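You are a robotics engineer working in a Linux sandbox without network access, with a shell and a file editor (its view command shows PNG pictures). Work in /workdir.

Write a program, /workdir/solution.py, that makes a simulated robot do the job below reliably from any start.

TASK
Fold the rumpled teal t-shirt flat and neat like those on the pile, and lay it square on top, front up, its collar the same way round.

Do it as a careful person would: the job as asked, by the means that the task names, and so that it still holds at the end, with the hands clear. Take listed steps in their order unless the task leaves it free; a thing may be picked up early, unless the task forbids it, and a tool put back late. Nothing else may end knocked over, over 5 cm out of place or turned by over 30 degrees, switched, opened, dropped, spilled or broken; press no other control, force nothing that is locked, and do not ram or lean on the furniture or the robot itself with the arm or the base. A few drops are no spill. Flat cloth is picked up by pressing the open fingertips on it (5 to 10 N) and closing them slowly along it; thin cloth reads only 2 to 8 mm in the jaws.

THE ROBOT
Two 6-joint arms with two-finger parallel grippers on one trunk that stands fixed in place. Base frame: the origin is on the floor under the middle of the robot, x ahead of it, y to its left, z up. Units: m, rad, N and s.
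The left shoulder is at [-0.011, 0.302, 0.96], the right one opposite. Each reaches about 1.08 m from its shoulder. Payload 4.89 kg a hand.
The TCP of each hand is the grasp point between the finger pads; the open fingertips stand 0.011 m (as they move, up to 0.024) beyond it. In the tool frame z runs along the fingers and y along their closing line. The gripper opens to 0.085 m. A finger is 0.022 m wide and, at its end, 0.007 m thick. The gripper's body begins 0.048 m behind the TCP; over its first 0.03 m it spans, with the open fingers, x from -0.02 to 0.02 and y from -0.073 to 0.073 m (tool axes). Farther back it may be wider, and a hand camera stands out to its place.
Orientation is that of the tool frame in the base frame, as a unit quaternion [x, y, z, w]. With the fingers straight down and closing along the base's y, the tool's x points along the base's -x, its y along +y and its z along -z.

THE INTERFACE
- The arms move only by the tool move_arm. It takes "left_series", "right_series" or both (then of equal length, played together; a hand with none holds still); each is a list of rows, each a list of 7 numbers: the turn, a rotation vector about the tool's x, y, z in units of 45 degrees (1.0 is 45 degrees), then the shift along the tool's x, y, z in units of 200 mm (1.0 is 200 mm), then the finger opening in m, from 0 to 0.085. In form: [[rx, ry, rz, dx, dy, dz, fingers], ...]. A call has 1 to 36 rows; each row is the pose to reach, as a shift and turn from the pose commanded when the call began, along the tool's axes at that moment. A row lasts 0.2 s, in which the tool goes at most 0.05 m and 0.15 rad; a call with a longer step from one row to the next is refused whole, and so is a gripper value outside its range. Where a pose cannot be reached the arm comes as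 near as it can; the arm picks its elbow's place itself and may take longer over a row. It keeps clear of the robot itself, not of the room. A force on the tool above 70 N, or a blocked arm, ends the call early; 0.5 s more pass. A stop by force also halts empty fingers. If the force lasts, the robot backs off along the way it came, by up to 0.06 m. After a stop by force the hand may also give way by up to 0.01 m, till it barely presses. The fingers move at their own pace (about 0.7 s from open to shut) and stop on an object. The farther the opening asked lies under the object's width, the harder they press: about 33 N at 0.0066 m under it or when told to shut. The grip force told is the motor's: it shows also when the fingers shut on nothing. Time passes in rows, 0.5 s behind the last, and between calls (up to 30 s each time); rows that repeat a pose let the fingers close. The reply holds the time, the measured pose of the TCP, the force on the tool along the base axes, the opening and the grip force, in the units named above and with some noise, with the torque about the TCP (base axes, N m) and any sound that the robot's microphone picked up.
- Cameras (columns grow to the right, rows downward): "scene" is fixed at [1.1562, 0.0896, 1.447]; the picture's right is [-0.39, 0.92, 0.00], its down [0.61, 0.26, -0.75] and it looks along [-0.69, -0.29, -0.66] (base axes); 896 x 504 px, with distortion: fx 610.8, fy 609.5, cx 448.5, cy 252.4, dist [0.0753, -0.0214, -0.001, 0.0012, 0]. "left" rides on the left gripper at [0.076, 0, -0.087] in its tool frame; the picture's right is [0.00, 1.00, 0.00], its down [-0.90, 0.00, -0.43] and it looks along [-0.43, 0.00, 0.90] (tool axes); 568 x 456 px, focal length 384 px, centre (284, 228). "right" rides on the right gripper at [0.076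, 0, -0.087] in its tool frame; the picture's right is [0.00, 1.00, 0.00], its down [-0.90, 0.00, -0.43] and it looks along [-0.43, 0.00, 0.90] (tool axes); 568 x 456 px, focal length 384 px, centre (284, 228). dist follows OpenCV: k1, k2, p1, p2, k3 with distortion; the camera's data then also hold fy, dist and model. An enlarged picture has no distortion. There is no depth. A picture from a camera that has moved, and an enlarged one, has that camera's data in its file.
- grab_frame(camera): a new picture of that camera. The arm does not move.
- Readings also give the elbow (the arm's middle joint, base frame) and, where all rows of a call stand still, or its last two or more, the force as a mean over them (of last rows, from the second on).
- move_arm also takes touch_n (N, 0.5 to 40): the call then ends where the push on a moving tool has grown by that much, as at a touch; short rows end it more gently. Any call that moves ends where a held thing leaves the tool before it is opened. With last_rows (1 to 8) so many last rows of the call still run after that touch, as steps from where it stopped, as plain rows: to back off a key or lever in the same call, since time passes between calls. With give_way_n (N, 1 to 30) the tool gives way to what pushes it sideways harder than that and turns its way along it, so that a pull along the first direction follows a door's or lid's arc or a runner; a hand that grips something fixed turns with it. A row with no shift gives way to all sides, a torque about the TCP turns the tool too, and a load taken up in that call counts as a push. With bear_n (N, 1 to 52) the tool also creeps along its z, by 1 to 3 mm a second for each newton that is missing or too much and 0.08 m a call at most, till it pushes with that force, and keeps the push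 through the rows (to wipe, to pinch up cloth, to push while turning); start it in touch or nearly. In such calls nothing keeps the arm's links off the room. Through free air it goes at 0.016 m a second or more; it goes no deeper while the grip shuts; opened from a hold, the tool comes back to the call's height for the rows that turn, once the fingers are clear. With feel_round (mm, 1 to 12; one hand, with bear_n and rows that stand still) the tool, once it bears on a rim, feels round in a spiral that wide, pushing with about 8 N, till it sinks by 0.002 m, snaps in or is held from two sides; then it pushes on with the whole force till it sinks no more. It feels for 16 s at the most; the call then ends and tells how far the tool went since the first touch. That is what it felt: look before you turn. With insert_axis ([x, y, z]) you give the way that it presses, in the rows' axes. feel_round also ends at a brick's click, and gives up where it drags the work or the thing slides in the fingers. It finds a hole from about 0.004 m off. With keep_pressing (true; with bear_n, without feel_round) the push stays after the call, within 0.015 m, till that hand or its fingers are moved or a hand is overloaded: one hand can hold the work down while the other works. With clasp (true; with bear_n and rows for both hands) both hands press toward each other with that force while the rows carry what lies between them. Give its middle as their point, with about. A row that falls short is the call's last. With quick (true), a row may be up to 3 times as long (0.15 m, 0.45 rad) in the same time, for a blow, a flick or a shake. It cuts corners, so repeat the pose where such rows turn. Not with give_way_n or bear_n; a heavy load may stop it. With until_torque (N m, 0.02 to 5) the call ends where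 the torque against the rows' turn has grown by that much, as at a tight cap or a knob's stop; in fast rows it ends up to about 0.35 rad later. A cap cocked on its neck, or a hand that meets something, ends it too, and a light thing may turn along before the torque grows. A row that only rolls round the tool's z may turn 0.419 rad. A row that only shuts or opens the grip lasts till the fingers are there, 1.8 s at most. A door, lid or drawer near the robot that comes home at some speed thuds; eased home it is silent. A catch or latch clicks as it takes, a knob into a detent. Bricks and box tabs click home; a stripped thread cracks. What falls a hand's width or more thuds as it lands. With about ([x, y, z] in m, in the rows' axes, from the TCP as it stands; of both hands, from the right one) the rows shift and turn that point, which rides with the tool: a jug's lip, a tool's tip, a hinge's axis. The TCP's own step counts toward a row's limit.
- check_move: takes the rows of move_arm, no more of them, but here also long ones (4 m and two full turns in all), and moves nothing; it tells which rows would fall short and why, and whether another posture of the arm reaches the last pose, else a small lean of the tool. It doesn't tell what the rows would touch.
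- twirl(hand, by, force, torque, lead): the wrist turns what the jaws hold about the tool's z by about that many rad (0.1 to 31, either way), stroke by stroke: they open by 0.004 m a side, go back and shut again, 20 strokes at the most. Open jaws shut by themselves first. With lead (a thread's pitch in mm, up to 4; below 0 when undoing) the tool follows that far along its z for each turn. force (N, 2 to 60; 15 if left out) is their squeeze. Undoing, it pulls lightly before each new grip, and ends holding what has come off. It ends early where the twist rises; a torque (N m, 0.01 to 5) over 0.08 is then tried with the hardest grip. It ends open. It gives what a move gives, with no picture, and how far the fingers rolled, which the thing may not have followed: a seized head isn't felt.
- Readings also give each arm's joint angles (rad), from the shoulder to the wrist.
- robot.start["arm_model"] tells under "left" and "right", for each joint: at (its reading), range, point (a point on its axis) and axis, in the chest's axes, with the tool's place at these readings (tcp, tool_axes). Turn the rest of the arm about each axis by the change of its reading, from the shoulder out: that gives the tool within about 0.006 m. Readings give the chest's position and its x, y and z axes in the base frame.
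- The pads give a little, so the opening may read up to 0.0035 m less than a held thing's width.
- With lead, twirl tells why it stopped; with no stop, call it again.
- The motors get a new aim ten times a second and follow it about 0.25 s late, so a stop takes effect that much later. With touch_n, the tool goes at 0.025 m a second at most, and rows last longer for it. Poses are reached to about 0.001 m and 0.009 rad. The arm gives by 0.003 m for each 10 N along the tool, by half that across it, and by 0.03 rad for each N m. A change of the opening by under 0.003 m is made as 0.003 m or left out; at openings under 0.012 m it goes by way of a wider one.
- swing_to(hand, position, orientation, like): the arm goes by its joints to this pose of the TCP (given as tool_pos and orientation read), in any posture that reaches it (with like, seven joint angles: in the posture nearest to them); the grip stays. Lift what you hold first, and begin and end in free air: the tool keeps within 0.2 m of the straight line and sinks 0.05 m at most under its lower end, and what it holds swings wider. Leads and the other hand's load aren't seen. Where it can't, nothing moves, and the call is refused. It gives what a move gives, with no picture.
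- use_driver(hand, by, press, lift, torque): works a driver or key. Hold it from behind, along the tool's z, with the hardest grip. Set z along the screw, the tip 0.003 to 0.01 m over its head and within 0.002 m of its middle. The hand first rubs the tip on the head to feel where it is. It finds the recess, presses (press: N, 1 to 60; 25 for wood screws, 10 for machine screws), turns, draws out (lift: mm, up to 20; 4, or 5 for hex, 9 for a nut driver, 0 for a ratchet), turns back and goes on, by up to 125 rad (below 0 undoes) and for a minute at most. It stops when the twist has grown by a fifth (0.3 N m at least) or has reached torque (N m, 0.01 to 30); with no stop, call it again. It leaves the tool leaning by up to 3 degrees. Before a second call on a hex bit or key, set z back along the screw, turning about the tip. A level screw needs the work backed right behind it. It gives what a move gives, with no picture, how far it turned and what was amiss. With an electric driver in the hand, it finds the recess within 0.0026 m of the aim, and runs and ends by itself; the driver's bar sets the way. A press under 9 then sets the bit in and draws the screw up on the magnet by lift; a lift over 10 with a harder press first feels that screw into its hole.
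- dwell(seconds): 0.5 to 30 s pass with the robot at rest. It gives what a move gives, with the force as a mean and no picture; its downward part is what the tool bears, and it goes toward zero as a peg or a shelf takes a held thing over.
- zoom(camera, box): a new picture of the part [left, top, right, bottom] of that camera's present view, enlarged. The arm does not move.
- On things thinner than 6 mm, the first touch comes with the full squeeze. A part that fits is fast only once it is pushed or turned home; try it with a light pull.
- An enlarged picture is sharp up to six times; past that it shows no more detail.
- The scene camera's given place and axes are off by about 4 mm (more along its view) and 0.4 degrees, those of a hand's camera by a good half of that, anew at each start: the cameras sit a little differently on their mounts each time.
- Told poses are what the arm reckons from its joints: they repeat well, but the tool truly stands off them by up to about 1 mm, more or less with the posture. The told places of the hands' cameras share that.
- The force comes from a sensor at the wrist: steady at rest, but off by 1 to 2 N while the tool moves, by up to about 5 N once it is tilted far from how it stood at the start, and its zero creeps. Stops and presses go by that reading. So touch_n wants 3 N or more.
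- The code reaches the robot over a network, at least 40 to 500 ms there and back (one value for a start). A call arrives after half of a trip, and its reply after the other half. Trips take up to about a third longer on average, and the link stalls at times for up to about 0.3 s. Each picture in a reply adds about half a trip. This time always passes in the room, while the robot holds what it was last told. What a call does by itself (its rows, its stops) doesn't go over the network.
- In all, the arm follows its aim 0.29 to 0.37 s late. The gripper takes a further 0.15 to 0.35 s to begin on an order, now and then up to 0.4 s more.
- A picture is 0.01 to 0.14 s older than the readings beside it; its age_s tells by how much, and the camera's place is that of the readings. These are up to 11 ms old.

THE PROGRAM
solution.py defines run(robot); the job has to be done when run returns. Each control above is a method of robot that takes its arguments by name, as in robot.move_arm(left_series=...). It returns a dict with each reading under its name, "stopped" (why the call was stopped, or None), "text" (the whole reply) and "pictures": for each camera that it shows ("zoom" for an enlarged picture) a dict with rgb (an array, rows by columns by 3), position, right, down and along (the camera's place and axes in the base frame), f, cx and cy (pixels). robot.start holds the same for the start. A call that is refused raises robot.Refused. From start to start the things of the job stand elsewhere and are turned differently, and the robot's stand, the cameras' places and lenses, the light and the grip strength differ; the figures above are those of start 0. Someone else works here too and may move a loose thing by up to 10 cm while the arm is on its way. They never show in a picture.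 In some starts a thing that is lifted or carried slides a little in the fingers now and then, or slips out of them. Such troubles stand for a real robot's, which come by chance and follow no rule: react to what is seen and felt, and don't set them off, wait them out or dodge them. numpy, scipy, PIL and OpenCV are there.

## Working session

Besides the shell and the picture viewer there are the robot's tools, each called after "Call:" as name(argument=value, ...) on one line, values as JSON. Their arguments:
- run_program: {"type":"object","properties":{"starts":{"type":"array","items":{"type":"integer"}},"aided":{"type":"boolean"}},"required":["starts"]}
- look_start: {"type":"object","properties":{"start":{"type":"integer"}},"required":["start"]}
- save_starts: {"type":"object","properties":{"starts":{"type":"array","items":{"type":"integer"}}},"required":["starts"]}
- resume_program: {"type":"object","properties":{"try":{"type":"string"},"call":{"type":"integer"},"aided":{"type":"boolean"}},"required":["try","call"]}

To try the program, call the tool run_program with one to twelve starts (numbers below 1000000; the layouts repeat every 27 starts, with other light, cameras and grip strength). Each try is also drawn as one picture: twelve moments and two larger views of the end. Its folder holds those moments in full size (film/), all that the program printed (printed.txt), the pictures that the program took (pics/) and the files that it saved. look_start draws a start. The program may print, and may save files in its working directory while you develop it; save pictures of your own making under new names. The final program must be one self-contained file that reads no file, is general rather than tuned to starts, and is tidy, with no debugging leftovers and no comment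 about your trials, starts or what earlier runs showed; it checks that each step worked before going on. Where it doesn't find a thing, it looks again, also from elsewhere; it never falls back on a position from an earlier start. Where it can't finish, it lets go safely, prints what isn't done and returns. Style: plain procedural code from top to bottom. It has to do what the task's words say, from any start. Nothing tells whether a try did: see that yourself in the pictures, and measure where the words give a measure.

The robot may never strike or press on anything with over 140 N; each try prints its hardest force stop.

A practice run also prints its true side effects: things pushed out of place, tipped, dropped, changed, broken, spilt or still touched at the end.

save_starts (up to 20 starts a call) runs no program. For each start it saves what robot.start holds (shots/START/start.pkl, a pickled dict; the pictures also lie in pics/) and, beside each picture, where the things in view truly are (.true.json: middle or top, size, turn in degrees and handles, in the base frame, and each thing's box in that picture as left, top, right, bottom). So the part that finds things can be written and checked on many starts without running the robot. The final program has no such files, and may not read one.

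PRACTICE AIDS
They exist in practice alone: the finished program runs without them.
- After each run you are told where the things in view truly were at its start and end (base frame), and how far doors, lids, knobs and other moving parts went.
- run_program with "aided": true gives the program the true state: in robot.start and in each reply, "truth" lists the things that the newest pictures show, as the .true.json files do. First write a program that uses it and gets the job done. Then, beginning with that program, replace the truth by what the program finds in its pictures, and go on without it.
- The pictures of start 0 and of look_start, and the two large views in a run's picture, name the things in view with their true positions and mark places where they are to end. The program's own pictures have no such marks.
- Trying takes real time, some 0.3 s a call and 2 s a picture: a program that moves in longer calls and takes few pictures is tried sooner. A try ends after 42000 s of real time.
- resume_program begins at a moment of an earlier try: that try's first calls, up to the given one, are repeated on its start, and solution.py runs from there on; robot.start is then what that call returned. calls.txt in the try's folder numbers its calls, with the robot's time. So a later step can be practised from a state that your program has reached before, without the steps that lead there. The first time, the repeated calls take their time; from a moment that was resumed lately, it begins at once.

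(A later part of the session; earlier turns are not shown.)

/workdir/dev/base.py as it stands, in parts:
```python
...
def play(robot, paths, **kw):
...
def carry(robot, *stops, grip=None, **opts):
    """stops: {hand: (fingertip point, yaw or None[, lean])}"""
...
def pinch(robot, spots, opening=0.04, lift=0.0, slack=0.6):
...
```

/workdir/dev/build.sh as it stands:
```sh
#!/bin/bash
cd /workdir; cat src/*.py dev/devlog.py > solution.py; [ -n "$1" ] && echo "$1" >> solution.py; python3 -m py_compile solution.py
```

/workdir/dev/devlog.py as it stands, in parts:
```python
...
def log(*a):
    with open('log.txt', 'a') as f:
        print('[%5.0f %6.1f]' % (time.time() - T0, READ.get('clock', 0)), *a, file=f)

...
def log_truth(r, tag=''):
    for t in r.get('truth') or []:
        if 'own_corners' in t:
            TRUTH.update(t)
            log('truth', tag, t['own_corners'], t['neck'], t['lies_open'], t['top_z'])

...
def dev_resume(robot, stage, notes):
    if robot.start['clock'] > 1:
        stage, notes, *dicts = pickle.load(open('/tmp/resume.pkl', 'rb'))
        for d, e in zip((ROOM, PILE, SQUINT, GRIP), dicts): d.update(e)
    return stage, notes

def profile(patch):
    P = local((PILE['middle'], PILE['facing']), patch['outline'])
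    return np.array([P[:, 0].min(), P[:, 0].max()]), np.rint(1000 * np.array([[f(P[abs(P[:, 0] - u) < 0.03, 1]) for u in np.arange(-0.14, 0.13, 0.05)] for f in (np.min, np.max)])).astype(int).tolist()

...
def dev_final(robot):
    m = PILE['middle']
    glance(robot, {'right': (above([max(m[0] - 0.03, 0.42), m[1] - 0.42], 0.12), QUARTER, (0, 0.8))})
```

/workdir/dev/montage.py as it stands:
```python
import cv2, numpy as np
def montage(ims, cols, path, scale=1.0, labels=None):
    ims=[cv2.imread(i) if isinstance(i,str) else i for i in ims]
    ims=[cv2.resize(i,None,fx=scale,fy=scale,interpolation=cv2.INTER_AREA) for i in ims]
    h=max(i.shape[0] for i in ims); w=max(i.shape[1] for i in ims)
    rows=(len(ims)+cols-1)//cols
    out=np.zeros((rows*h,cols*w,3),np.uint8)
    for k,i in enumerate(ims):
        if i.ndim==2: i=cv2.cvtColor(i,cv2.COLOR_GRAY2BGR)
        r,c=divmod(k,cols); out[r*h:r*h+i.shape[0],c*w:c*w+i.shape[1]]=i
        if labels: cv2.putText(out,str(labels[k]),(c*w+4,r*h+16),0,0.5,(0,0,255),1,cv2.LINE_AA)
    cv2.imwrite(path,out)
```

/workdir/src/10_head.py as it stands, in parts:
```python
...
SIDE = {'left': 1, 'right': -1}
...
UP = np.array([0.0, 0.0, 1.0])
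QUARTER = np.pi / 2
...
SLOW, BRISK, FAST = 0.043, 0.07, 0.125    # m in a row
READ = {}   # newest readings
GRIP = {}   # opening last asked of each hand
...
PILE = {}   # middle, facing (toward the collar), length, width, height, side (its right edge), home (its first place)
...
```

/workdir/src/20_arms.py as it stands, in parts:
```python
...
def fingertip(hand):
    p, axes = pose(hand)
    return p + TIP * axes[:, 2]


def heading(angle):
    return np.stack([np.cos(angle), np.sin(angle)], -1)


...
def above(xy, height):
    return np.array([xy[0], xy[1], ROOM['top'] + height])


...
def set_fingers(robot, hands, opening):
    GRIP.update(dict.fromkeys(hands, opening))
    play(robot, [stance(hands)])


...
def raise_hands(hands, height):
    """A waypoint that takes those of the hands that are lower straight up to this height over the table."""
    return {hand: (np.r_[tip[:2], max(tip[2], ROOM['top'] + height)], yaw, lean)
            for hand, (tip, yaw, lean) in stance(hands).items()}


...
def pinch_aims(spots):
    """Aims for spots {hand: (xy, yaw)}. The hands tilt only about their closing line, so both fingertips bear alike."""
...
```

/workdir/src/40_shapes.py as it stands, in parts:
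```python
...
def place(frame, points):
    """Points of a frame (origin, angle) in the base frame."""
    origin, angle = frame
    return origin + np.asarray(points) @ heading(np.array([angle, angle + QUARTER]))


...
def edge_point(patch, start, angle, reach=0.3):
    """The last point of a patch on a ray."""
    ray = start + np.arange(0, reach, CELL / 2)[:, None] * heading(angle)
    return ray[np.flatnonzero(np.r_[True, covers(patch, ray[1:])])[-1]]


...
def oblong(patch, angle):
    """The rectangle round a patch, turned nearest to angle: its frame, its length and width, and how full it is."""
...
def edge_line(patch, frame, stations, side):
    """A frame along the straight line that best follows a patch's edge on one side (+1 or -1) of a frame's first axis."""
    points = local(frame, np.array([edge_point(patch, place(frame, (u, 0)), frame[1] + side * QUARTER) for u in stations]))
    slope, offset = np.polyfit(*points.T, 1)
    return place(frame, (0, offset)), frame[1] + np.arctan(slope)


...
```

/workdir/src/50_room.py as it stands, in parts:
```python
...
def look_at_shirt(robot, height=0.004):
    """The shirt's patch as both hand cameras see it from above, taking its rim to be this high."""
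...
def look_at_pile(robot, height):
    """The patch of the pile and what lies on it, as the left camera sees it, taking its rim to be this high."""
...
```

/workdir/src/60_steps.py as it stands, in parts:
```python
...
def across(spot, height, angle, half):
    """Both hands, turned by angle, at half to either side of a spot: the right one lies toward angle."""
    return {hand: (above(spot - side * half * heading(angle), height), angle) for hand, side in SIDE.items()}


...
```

```bash
cd /workdir; dev/lg 030_start9 22 60 330; python3 - <<'EOF'
import sys,glob; sys.path.insert(0,'/workdir/dev')
from montage import *
ims=[];lab=[]
for s in (3,11,9):
    fs=sorted(glob.glob(f'/workdir/runs/030_start{s}/map*.jpg'))
    fs=fs[-5:-1] if s==11 else fs[-4:]
    for f in fs:
        a=cv2.imread(f); ims.append(a[10:260,440:650].copy()); lab.append(f'{s} '+f[-6:-4])
montage(ims,4,'/workdir/view/a.png',1.6,lab)
EOF
```

```text
22.8] move 8 q l [.509 .487 1.194] ln[-.36 .01] off .004 F[.4, 1.1, -1.4] w.0847 
22.8] pile [.511 .488] .008 [.356 .28]
22.8] === stage 0 {'touched': False, 'trailed': 0}
25.2] move 5 q l [.495 .116 1.298] ln[-.17 .] off .002 F[.4, 1.5, -1.1] w.0847 r [.494 -.32 1.3] ln[-.18 -.] off .001 F[.3, .5, .0] w.0851 
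25.2] truth right [[.414, -.24, .745], [.568, -.271, .747], [.424, -.365, .742], [.477, -.197, .741]] [.667, -.343, .746] .14 .906
25.2] look .038 cut .0 2 print 0
25.2] collar [.538 -.393] 1.61 .0046
28.6] move 5 q r [.425 -.281 1.024] ln[-.09 .] off .001 F[-.3, .3, .6] w.0851 
28.6] truth right [[.414, -.24, .745], [.568, -.271, .747], [.424, -.365, .742], [.477, -.197, .741]] [.667, -.343, .746] .14 .906
28.6] pinch [.427 -.247 -1.714 -1.714] [.436 -.352 1.557 1.557] .0
32.1] move 10 q r [.436 -.353 .748] ln[.01 .24] off .004 F[-.2, -.1, 9.5] w.0407 l [.429 -.246 .745] ln[.01 -.] off .004 F[.7, .5, 7.6] w.04 
33.9] move 1 r [.436 -.352 .748] ln[. .24] off .003 F[.9, -1.2, 18.4] w.0 l [.428 -.247 .746] ln[-. -.] off .003 F[.2, -.1, 12.4] w.0024 
33.9] pinch [.44 -.349 1.557 1.557] .0
37.0] move 1 r [.437 -.353 .749] ln[.01 .24] off .001 F[-.5, -.3, .5] w.0499 
38.5] move 3 q r [.441 -.348 .742] ln[.01 .24] off .002 F[2.4, -.2, 15.2] w.0519 
41.4] move 1 stopped in row 1 (right hand): the force on the tool passed its limit at 82 N (the reading r [.44 -.35 .747] ln[-. .23] off .003 F[-2.6, .7, 8.6] w.0024 
45.2] move 14 q l [.27 .078 1.329] ln[. .] off .001 F[.3, -.3, -1.1] w.0024 r [.27 -.343 1.328] ln[-.28 -.07] off .002 F[-1.2, .2, -.7] w.0024 
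46.6] move 2 l [.271 .122 1.29] ln[. -.] off .001 F[.4, -.2, -1.0] w.0024 r [.27 -.387 1.29] ln[-.34 -.01] off .000 F[-.7, .9, -.2] w.0024 
48.0] move 2 l [.27 .168 1.29] ln[-. .] off .000 F[.2, -1.1, -1.3] w.0024 r [.27 -.433 1.29] ln[-.34 -.19] off .001 F[-.8, 1.2, -.8] w.0024 
49.2] move 1 l [.27 .198 1.291] ln[-. -.] off .001 F[.8, -1.7, -1.1] w.0024 r [.27 -.462 1.29] ln[-.36 -.11] off .000 F[-.6, 1.1, -.8] w.0024 
50.3] move 1 l [.271 .213 1.289] ln[-.02 .01] off .001 F[.5, -.5, -1.6] w.0024 r [.271 -.477 1.29] ln[-.36 -.19] off .001 F[-.4, .9, -.5] w.0024 
51.5] move 1 l [.271 .228 1.29] ln[-.06 .02] off .000 F[-.3, -.4, -.7] w.0024 r [.271 -.492 1.291] ln[-.36 -.32] off .001 F[-.4, 1.3, -.2] w.0024 
56.6] move 20 l [.818 .23 .755] ln[. .] off .002 F[-.7, -.4, .6] w.0024 r [.818 -.495 .754] ln[-. -.42] off .003 F[-.6, -1.0, 1.0] w.0024 
58.3] move 1 l [.818 .23 .755] ln[. .] off .000 F[.1, .2, .4] w.0356 r [.818 -.495 .754] ln[-. -.42] off .000 F[-.1, -.8, .6] w.0352 
58.3] === stage 0 {'touched': True, 'trailed': 0}
```

View /workdir/view/a.png

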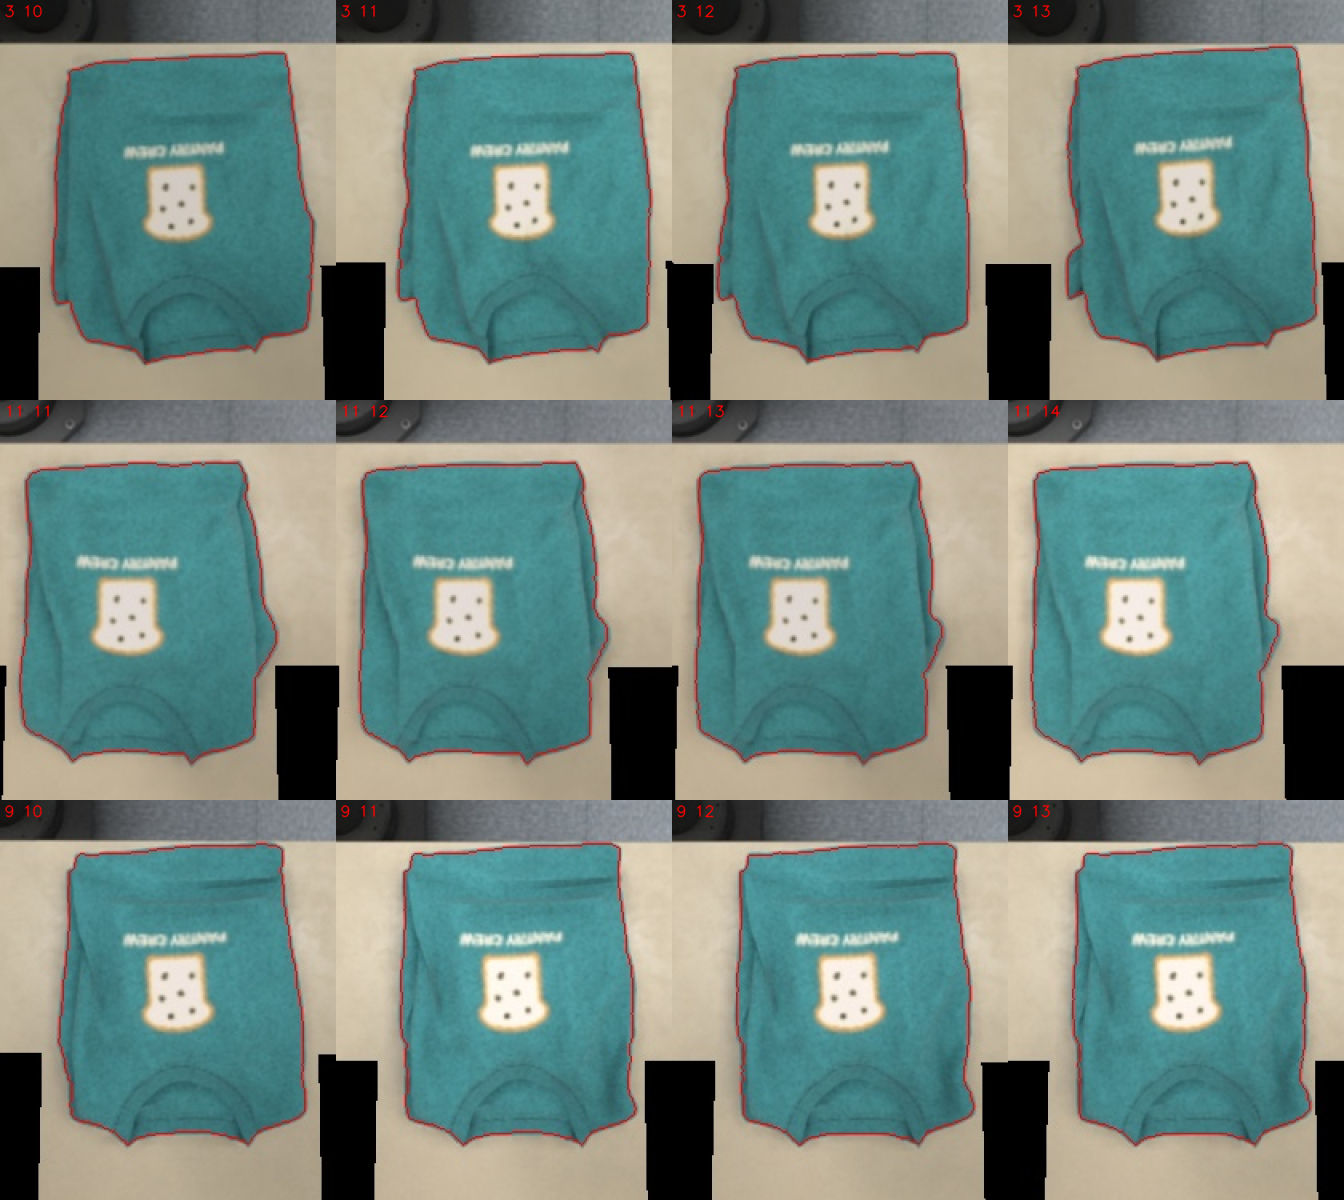

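```bash
cd /workdir; dev/lg 021_start3 0 200 330; grep -n "def xpinch" -A22 runs/021_start3/solution.py | cut -c1-170; python3 - <<'EOF'
import sys,glob; sys.path.insert(0,'/workdir/dev')
from montage import *
ims=[];lab=[]
for r,s in (('030',3),('030',11),('030',9),('029',1),('029',10),('029',7)):
    for k in (6,7,8):
        f=f'/workdir/runs/{r}_start{s}/map{k:02d}.jpg'
        a=cv2.imread(f); b=np.zeros((350,480,3),np.uint8); a=a[:350,:480]; b[:a.shape[0]]=a; ims.append(b); lab.append(f'{s} '+f[-6:-4])
montage(ims,3,'/workdir/view/a.png',0.9,lab)
EOF
grep -n "1[12][0-9]\.[0-9] s" runs/030_start11/calls.txt; ls runs/030_start11
```

```text
113.8] variant 1 1798971194.7553737
116.8] move 10 q l [.581 -.386 .748] ln[. -.21] off .004 F[-.1, .1, 4.6] w.0556 r [.836 -.386 .746] ln[-. -.01] off .004 F[-1.0, .4, 8.0] w.0556 
118.6] move 1 l [.585 -.385 .751] ln[.01 -.21] off .006 F[6.5, -.5, 11.9] w.0036 r [.835 -.384 .749] ln[-. .] off .005 F[-3.8, .5, 18.4] w.0027 
124.5] move 36 l [.459 .331 1.122] ln[-.02 .01] off .274 F[.1, -.9, -.3] w.0032 r [.474 .125 1.117] ln[. .01] off .245 F[-.1, .0, -1.0] w.0027 ['left hand out of reach, approached as far as the arm can: row 25 (row 25: joint 6 at its end (1 is at the shoulder); short by .036 m and .035 rad)']
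235:def xpinch(robot, spots, opening=0.04, lift=0.0, slack=0.6, roll=None):
236-    aims = {}
237-    for h, (xy, yaw) in spots.items():
238-        tip = above(xy, lift + 0.0025)
239-        Y, T = [v.ravel() for v in np.meshgrid(yaw + np.linspace(-slack, slack, 13), np.radians(np.arange(-44, 45, 2.0)))]
240-        L = T[:, None] * heading(Y)
241-        st = skeleton(h, tip, tool_axes(Y, L))[1]
242-        k = np.argmin(T ** 2 + (Y - yaw) ** 2 + 100 * st)
243-        aims[h] = (tip + 0.009 * abs(np.sin(T[k])) * UP, Y[k], L[k] + (roll[h] if roll else 0))
244-        GRIP[h] = opening
245-    stops = plan([{h: (p + 0.12 * UP, y, l) for h, (p, y, l) in aims.items()}])
246-    stops += [{h: (p + dz * UP, tool_axes(y, l)[0]) for h, (p, y, l) in aims.items()} for dz in (0.04, 0.015, 0.004, 0)]
247-    play(robot, stops, quick=True)
248-    GRIP.update(dict.fromkeys(aims, 0.0))
249-    play(robot, [{h: (p + 0.001 * UP, a) for h, (p, a) in stops[-1].items()}])
250-
251-def xlook(robot, xy, side=None):
252-    GRIP.update(left=WIDE, right=WIDE)
253-    l = np.array([xy[0], xy[1], 1.12])
254-    r = np.array([xy[0] - 0.03, max(xy[1] - 0.40, -0.42), 0.86])
255-    carry(robot, {h: (fingertip(h) + 0.12 * UP,) for h in SIDE}, {'left': (l, 0, (-0.35, 0)), 'right': (r, QUARTER, (0, 0.8))}, quick=True, settle=1)
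256-    snap(robot, 'left'); snap(robot, 'right')
257-
65:65 110.0 s move_arm
66:66 115.7 s move_arm
67:67 117.1 s move_arm
68:68 119.6 s move_arm
69:69 119.7 s grab_frame
70:70 119.8 s grab_frame
71:71 122.7 s move_arm
72:72 122.8 s grab_frame
73:73 126.3 s move_arm
74:74 128.9 s move_arm
calls.txt
ck_0018.4.pkl
ck_0043.0.pkl
ck_0062.4.pkl
ck_0080.7.pkl
ck_0095.8.pkl
ck_0117.1.pkl
ck_0151.5.pkl
film.png
log.txt
map01.jpg
map02.jpg
map03.jpg
map04.jpg
map05.jpg
map06.jpg
map07.jpg
map08.jpg
map09.jpg
map10.jpg
map11.jpg
map12.jpg
map13.jpg
map14.jpg
map15.jpg
printed.txt
solution.py
```

View /workdir/view/a.png

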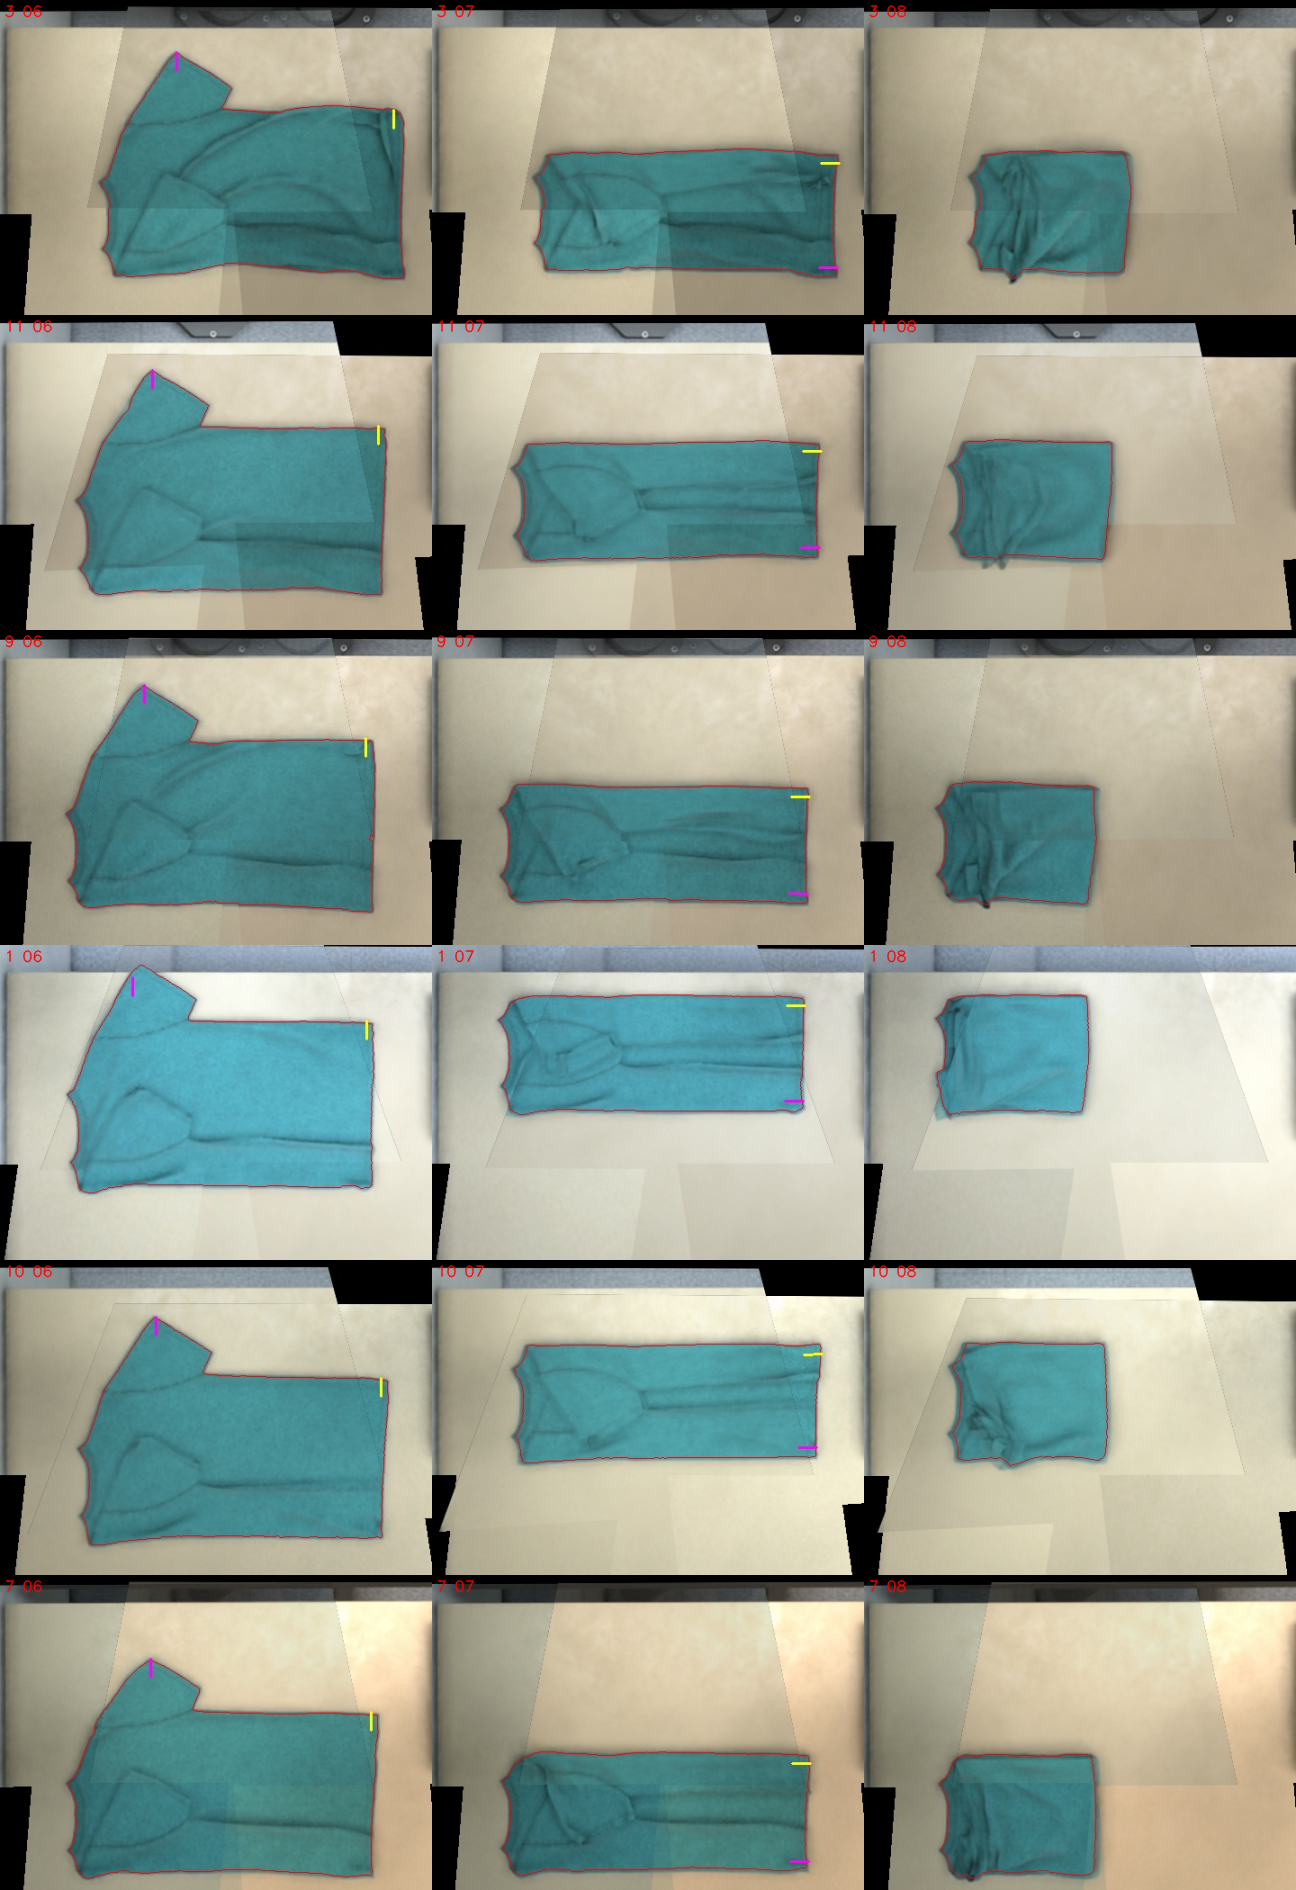

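```bash
cd /workdir; grep -n " 9[3-9]\.[0-9] s" runs/030_start11/calls.txt; cp runs/030_start11/ck_0095.8.pkl /tmp/resume.pkl; dev/lg 030_start11 95 120 300; cat > dev/xbag.py <<'EOF'

def snap(robot, *cams):
    for c in cams:
        r = robot.grab_frame(camera=c)
    log_truth(r, c)

def zoom_at(robot, p, r=0.2):
    s = SCENE['pic']
    M = np.array([s['right'], s['down'], s['along']]); q = M @ (np.array(p) - s['position'])
    u, v, h = s['cx'] + s['f'] * q[0] / q[2], s['cy'] + s['f'] * q[1] / q[2], s['f'] * r / q[2]
    try:
        robot.zoom(camera='scene', box=[max(0, u - h), max(0, v - h * .7), min(895, u + h), min(503, v + h * .7)])
    except Exception as e:
        log('zoom', e)
SCENE = {}

def xbegin(robot):
    READ.update(robot.start)
    dev_resume(robot, 0, {})

def run(robot):
    xbegin(robot)
    shirt = look_at_shirt(robot, 0.008)
    (middle, angle), size, filled = oblong(shirt, QUARTER)
    stations = np.linspace(-0.27, 0.27, 12)
    near, far = (edge_line(shirt, (middle, angle), stations, side) for side in (1, -1))
    axis = (near[0] + far[0]) / 2, (near[1] + far[1]) / 2
    hems, shoulders = {}, {}
    for hand, side in SIDE.items():
        for end, found in (1, hems), (-1, shoulders):
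            rim = edge_point(shirt, place(axis, (end * (size[0] / 2 - 0.06), 0)), axis[1] + side * QUARTER)
            found[hand] = edge_point(shirt, place((rim, axis[1]), (-0.05 * end, -0.02 * side)), axis[1] + (1 - end) * QUARTER)
    log('hems', hems, 'shoulders', shoulders)
    d = heading(axis[1]); yaw = axis[1] - QUARTER
    pinch(robot, shirt, {h: (hems[h] - 0.018 * d, yaw) for h in SIDE}, opening=0.05, least=0.003)
    snap(robot, 'left', 'right')
    a = {h: fingertip(h)[:2] for h in SIDE}; b = {h: shoulders[h] + 0.024 * d for h in SIDE}
    def at(t):
        return {h: (above((a[h] + b[h]) / 2 + np.cos(t) * (a[h] - b[h]) / 2, 0.005 + 0.75 * norm(a[h] - b[h]) / 2 * np.sin(t) + 0.02 * min(t, 1)),) for h in SIDE}
    carry(robot, *[at(t) for t in np.linspace(0, np.pi, 8)[1:6]])
    snap(robot, 'scene', 'right')
    carry(robot, *[at(t) for t in np.linspace(0, np.pi, 8)[6:]])
    snap(robot, 'scene', 'left', 'right')
    set_fingers(robot, SIDE, 0.055)
    snap(robot, 'left', 'right')
    aims, fault = pinch_aims({h: (b[h], yaw) for h in SIDE})
    def over(rise):
        return {hand: (tip + rise * UP, yaw, lean) for hand, (tip, yaw, lean) in aims.items()}
    play(robot, [over(r) for r in (0.02, 0.01, 0.004, 0.001)])
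    snap(robot, 'left', 'right')
    GRIP.update(left=0.0, right=0.0)
    play(robot, [over(0.002)])
    set_fingers(robot, SIDE, 0.0)
    snap(robot, 'left', 'right')
    half, c = norm(b['left'] - b['right']) / 2, (b['left'] + b['right']) / 2
    carry(robot, *[across(c + on * d, height, yaw, half) for on, height in ((0.012, 0.08), (0.1, 0.23), (0.22, 0.32), (0.27, 0.4))], settle=1)
    snap(robot, 'scene', 'left', 'right')
    L, F = PILE['size'][0], heading(PILE['facing'])
    way = [across(PILE['middle'] + (along - L / 2) * F, PILE['height'] + height, PILE['facing'] - QUARTER, half)
           for along, height in ((0, 0.36), (0, 0.29), (0.13, 0.19), (0.25, 0.08), (L - 0.056, 0.02))]
    start, end = c + 0.27 * d, PILE['middle'] - L / 2 * F
    turn = [across(start + k * (end - start), 0.4, yaw + k * (PILE['facing'] - axis[1]), half) for k in (0.25, 0.5, 0.75)]
    carry(robot, *turn, way[0], settle=2)
    snap(robot, 'scene')
    carry(robot, *way[1:])
    snap(robot, 'scene', 'left', 'right')
    set_fingers(robot, SIDE, 0.04)
    carry(robot, {h: (fingertip(h) + np.r_[0.04 * F, -0.005],) for h in SIDE}, raise_hands(SIDE, 0.12))
    carry(robot, {'left': (above(fingertip('left'), 0.3), 0), 'right': (above([0.5, -0.2], 0.35), 0)}, pace=FAST)
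    patch = look_at_pile(robot, PILE['height'] + 0.01)
    log('   stacked', *oblong(patch, PILE['facing'])[1:], profile(patch))
    dev_final(robot)
EOF
dev/build.sh "$(cat dev/xbag.py)"
```

```text
55:55 93.2 s move_arm
56:56 94.8 s move_arm
57:57 95.8 s move_arm
58:58 98.2 s move_arm
59:59 98.2 s grab_frame
60:60 98.4 s grab_frame
95.8] move 1 l [.712 .175 .759] ln[-.01 -.01] off .000 F[.0, .2, -.8] w.0348 r [.832 -.327 .759] ln[. .] off .001 F[.1, -.1, .6] w.0352 
95.8] === stage 2 {'touched': True, 'trailed': 0}
98.2] move 8 q l [.594 .063 1.299] ln[-.06 -.07] off .002 F[.5, -.7, -1.0] w.0851 r [.595 -.372 1.3] ln[-.17 -.] off .001 F[.3, .5, .0] w.0851 
98.2] truth right [[.688, .189, .757], [.775, .185, .758], [.663, -.355, .75], [.821, -.341, .763]] [.75, -.469, .742] .5 .771
98.2] look .167 cut .0 2 print 0
98.2] strip [.749 -.142] 1.584 [.681 .265] .92 width .256 taper -.009
98.2] pinch [.639 .181 .015 .015] [.854 .176 .015 .765] .0
101.8] move 12 q r [.854 .176 .748] ln[.26 .25] off .003 F[-.6, -.5, 7.0] w.0405 l [.64 .179 .745] ln[.06 -.01] off .003 F[1.0, .4, 6.1] w.0407 
103.4] move 1 r [.855 .176 .749] ln[.26 .25] off .003 F[.2, -.6, 10.5] w.0044 l [.641 .18 .747] ln[.06 -.] off .003 F[2.1, -1.7, 11.6] w.0029 
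103.4] pinch [.641 .176 .015 .015] .0
106.5] move 1 l [.641 .18 .749] ln[.06 -.] off .003 F[.6, -.1, -.4] w.0499 
107.9] move 3 q l [.639 .175 .741] ln[.12 -.01] off .002 F[.5, -3.7, 15.9] w.0519 
110.0] move 1 l [.642 .178 .746] ln[.12 .02] off .003 F[-1.5, 3.4, 22.8] w.0048 
115.7] move 21 l [.65 -.377 .763] ln[.2 -.24] off .010 F[.1, 1.1, -.1] w.0033 r [.863 -.368 .768] ln[-.01 -.] off .005 F[.0, .5, 1.0] w.004 
117.1] move 1 l [.65 -.377 .763] ln[.2 -.24] off .000 F[.3, .3, -.6] w.0352 r [.863 -.368 .768] ln[-.01 -.] off .000 F[.0, .2, 1.1] w.0352 
117.1] === stage 3 {'touched': True, 'trailed': 0}
119.6] move 8 q l [.591 .064 1.299] ln[-.05 -.06] off .003 F[.5, -.5, -.3] w.0847 r [.594 -.373 1.3] ln[-.17 -.] off .001 F[-.1, -.1, .4] w.0851 
119.6] truth right [[.702, -.412, .753], [.817, -.384, .776], [.658, -.343, .746], [.814, -.327, .758]] [.744, -.458, .742] .27 .799
119.6] look .085 cut .0 2 print 0
119.6] packet [.748 -.292] 1.571 [.358 .27] .88
```

Call:
resume_program(try="030_start11", call=57, aided=true)

```text
start 11: the program ran to its end; ended at 143 s after 41 calls; force stops 0; side effects: none; picture: runs/031_start11/film.png
truly, at the start (base frame, m): rumpled teal t-shirt middle [0.589, -0.329, 0.783], its own corners (two of the hem, then the upper outer ends) [[0.459, -0.307, 0.745], [0.615, -0.32, 0.747], [0.482, -0.43, 0.742], [0.515, -0.257, 0.741]], the middle of its top edge [0.721, -0.381, 0.746], 14% lying open
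truly, at the end (base frame, m): rumpled teal t-shirt middle [0.545, 0.337, 0.778], its own corners (two of the hem, then the upper outer ends) [[0.769, 0.484, 0.806], [0.782, 0.392, 0.781], [0.396, 0.261, 0.748], [0.548, 0.229, 0.757]], the middle of its top edge [0.449, 0.129, 0.742], 36% lying open; folded teal t-shirt middle [0.614, 0.436, 0.769], turned -89.0 degrees
```

```bash
cd /workdir; dev/lg 031_start11 95 150 300; cat > dev/all.py <<'EOF'
import sys,glob; sys.path.insert(0,'/workdir/dev')
from montage import *
fs=sorted(glob.glob(f'/workdir/runs/{sys.argv[1]}/pics/*.png'))
if len(sys.argv)>4: fs=eval('fs['+sys.argv[4]+']') if ':' in sys.argv[4] else [fs[int(k)] for k in sys.argv[4].split(',')]
ims=[]
for f in fs:
    a=cv2.imread(f)
    if a.shape[:2]!=(456,568):
        b=np.zeros((456,568,3),np.uint8); k=min(568/a.shape[1],456/a.shape[0]); a=cv2.resize(a,None,fx=k,fy=k,interpolation=cv2.INTER_AREA); b[:a.shape[0],:a.shape[1]]=a[:456,:568]; a=b
    ims.append(a)
montage(ims,int(sys.argv[2]),'/workdir/view/a.png',float(sys.argv[3]),[f.split('/')[-1][:-4] for f in fs])
EOF
python3 dev/all.py 031_start11 5 0.62 '2:'
```

```text
98.1] move 8 q l [.593 .063 1.299] ln[-.03 -.05] off .002 F[.9, -.6, -.4] w.0851 r [.594 -.372 1.299] ln[-.17 -.] off .000 F[.1, .3, .2] w.0851 
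98.1] truth right [[.688, .189, .757], [.775, .185, .758], [.663, -.355, .75], [.821, -.341, .763]] [.75, -.469, .742] .5 .771
98.1] look .166 cut .0 2 print 0
98.1] hems {'left': ([.638, .197]), 'right': ([.853, .193])} shoulders {'left': ([.644, -.461]), 'right': ([.863, -.461])}
98.1] pinch [.639 .179 .014 .014] [.854 .175 .014 .764] .0
101.7] move 12 q r [.853 .176 .748] ln[.35 .34] off .003 F[.1, .0, 3.6] w.0504 l [.635 .178 .743] ln[-. -.] off .004 F[1.0, .6, 4.2] w.0504 
104.0] move 1 r [.855 .174 .75] ln[.34 .33] off .004 F[-.1, -1.2, 7.9] w.0048 l [.64 .178 .746] ln[-. -.] off .003 F[-.6, -.4, 8.3] w.004 
104.0] truth right [[.696, .203, .76], [.794, .192, .757], [.659, -.344, .751], [.816, -.327, .762]] [.744, -.46, .742] .5 .771
108.6] move 18 l [.642 -.321 .939] ln[.11 -.2] off .006 F[1.0, .1, -.7] w.004 r [.86 -.321 .941] ln[. .] off .004 F[-.1, .0, .7] w.0044 
108.6] truth right [[.703, -.327, .962], [.806, -.304, .933], [.659, -.344, .751], [.816, -.328, .762]] [.744, -.46, .742] .25 .963
110.8] move 6 l [.644 -.437 .765] ln[.29 -.45] off .001 F[.9, 1.3, .3] w.004 r [.862 -.437 .765] ln[-. -.] off .000 F[-.1, .2, 1.4] w.0044 
110.8] truth right [[.686, -.447, .801], [.809, -.424, .776], [.659, -.345, .748], [.815, -.332, .757]] [.744, -.46, .742] .23 .802
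113.0] move 1 l [.644 -.437 .765] ln[.29 -.45] off .001 F[.2, -.1, .2] w.0548 r [.862 -.437 .765] ln[-. -.] off .000 F[.2, .3, .7] w.0552 
113.0] truth right [[.688, -.438, .796], [.78, -.433, .771], [.662, -.341, .755], [.814, -.33, .757]] [.741, -.456, .742] .23 .796
115.8] move 9 r [.862 -.436 .747] ln[-. .01] off .004 F[-.8, .5, 9.0] w.0561 l [.644 -.437 .753] ln[.59 -.32] off .005 F[-.9, 1.5, 7.4] w.0557 
115.8] truth right [[.693, -.448, .797], [.786, -.426, .766], [.663, -.341, .756], [.815, -.331, .756]] [.743, -.457, .742] .23 .797
117.8] move 1 r [.864 -.437 .75] ln[. -.01] off .006 F[-.3, 2.3, 18.2] w.0048 l [.645 -.437 .755] ln[.58 -.33] off .006 F[.9, 2.2, 14.9] w.0035 
118.8] move 1 l [.645 -.437 .755] ln[.58 -.33] off .000 F[1.1, 2.4, 14.8] w.0035 r [.864 -.437 .75] ln[. -.01] off .000 F[-.5, 2.4, 18.6] w.0048 
118.8] truth right [[.685, -.453, .802], [.794, -.429, .768], [.66, -.352, .748], [.819, -.347, .757]] [.747, -.464, .748] .23 .802
123.4] move 18 l [.646 -.171 1.13] ln[.12 -.06] off .012 F[.8, -.7, -1.2] w.0035 r [.856 -.166 1.13] ln[.12 .2] off .010 F[-.1, -.4, -.2] w.0044 
123.4] truth right [[.705, -.16, 1.148], [.788, -.151, 1.14], [.661, -.35, .749], [.82, -.347, .759]] [.743, -.47, .742] .25 1.168
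129.0] move 22 l [.43 .544 1.134] ln[. .] off .004 F[1.1, -.9, .0] w.0033 r [.435 .324 1.133] ln[.08 .13] off .003 F[.5, -.1, .1] w.004 
129.0] truth scene [[.438, .488, 1.151], [.457, .383, 1.147], [.398, .249, .747], [.553, .227, .758]] [.46, .12, .742] .23 1.176
132.3] move 12 l [.731 .546 .795] ln[-.01 -.] off .003 F[-.9, -.3, 1.7] w.0035 r [.737 .33 .796] ln[.28 .28] off .002 F[-.2, -.7, .8] w.004 
132.3] truth right [[.756, .501, .803], [.757, .379, .817], [.396, .261, .749], [.548, .229, .757]] [.449, .129, .742] .35 .84
134.3] move 1 l [.731 .547 .795] ln[-.01 -.] off .001 F[.0, .2, .4] w.0405 r [.736 .33 .796] ln[.28 .28] off .000 F[.1, -.1, 1.0] w.04 
135.8] move 4 l [.732 .547 .86] ln[. -.] off .001 F[1.4, -.7, -.1] w.0405 r [.737 .33 .859] ln[.3 .31] off .001 F[.3, -.5, .2] w.04 
138.2] move 6 q l [.732 .547 1.04] ln[-. .] off .001 F[1.0, -.7, -.5] w.0405 r [.499 -.2 1.09] ln[. .] off .001 F[.3, .4, .6] w.04 
140.2] move 3 q l [.615 .439 1.191] ln[-.36 -.] off .001 F[1.7, -.3, -.4] w.0847 
140.2] stacked [.403 .455] .6859975869139795 (([-.223, .178]), [[-302, -318, -315, -253, -142, -136], [135, 134, 131, 132, 133, 134]])
142.6] move 7 q r [.582 .017 .86] ln[-. .8] off .001 F[-1.0, -.5, -.2] w.0851 
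142.6] truth right [[.769, .484, .806], [.782, .392, .781], [.396, .261, .748], [.548, .229, .757]] [.449, .129, .742] .36 .828
```

View /workdir/view/a.png

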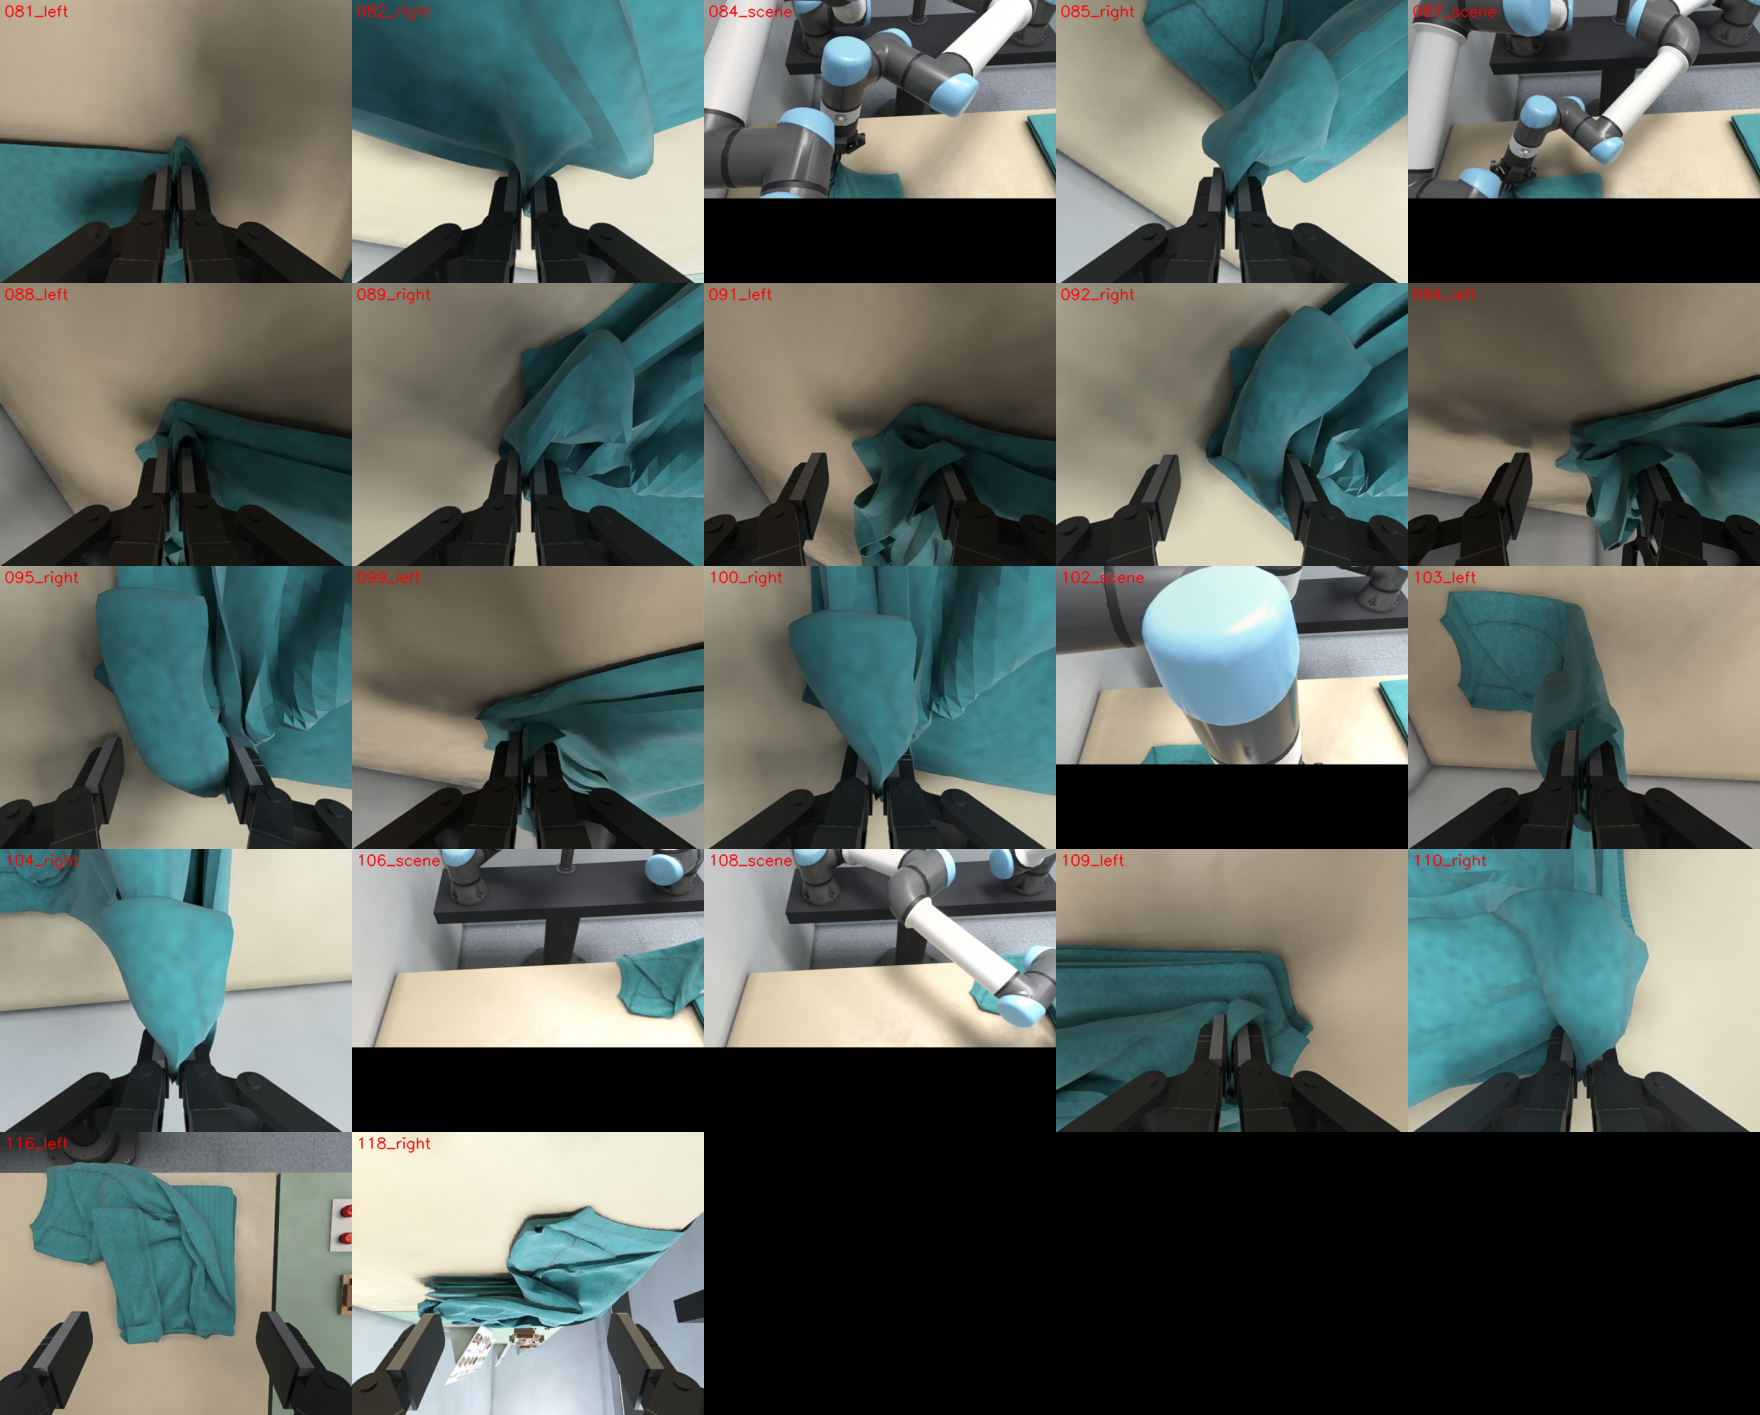

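```bash
cd /workdir; python3 - <<'EOF'
import cv2,numpy as np
ims=[cv2.imread(f'runs/{r}/film.png')[600:1000] for r in ('018_start3','019_start3','020_start3','023_start3','024_start3')]
cv2.imwrite('view/a.png',cv2.resize(np.vstack(ims),None,fx=0.9,fy=0.9))
EOF
dev/lg 018_start3 0 200 260; dev/lg 019_start3 0 200 260
```

```text
98.8] variant 0 1798970647.3062086
101.9] move 10 q l [.593 -.412 .748] ln[.44 -.12] off .002 F[-.5, -.6, 2.3] w.0399 r [.825 -.432 .744] ln[-. .] off .003 F[-1.7, .3, 7.3] w.0405 
103.7] move 1 l [.592 -.412 .749] ln[.44 -.11] off .002 F[.4, .3, 6.3] w.0036 r [.828 -.431 .745] ln[. -.01] off .002 F[-1.1, 2.0, 8.4] w.0 
105.2] move 24 stopped in row 3 (right hand): the held thing left the tool; the commanded pose is now the l [.592 -.39 .844] ln[.18 -.2] off .586 F[.8, .1, .0] w.0036 r [.828 -.409 .844] ln[-. .] off .624 F[.1, .3, -.3] w.0 
98.8] variant 1 1798970768.0774071
101.9] move 10 q l [.583 -.409 .747] ln[.04 -.28] off .003 F[-.1, -.3, 3.1] w.0399 r [.835 -.428 .743] ln[-. .] off .003 F[-.2, -.3, 4.7] w.0399 
103.6] move 1 l [.583 -.408 .748] ln[.05 -.28] off .003 F[1.7, -.9, 6.8] w.0036 r [.837 -.428 .745] ln[-. .] off .001 F[-4.0, .7, 7.6] w.0032 
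106.2] move 8 q l [.586 .194 .776] ln[-.01 .] off .004 F[.7, -.6, .9] w.0036 r [.837 .214 .77] ln[.26 .26] off .005 F[-1.3, -.9, .5] w.0032 
106.2] truth scene [[.613, .221, .747], [.728, .208, .746], [.642, .188, .757], [.698, .132, .745]] [.72, .178, .768] .24 .793
108.2] move 1 l [.586 .194 .776] ln[-.01 .] off .000 F[.1, -.2, .7] w.0405 r [.838 .214 .769] ln[.27 .25] off .000 F[.0, .1, -.1] w.0399 
109.4] move 2 l [.586 .253 .77] ln[-.01 -.] off .001 F[.2, -2.1, 1.1] w.0405 r [.837 .274 .765] ln[.41 .4] off .000 F[-.1, -.4, .0] w.0399 
112.0] move 8 q l [.709 .08 1.12] ln[-.25 -.07] off .001 F[-.8, -1.0, 1.1] w.0852 r [.678 -.32 .859] ln[.01 .8] off .002 F[.7, -.2, -.6] w.0848 
112.0] truth left [[.612, .221, .749], [.727, .207, .747], [.642, .19, .758], [.698, .132, .745]] [.725, .238, .752] .27 .791
112.0] truth right [[.612, .221, .749], [.727, .207, .747], [.642, .19, .758], [.698, .132, .745]] [.725, .238, .752] .27 .791
```

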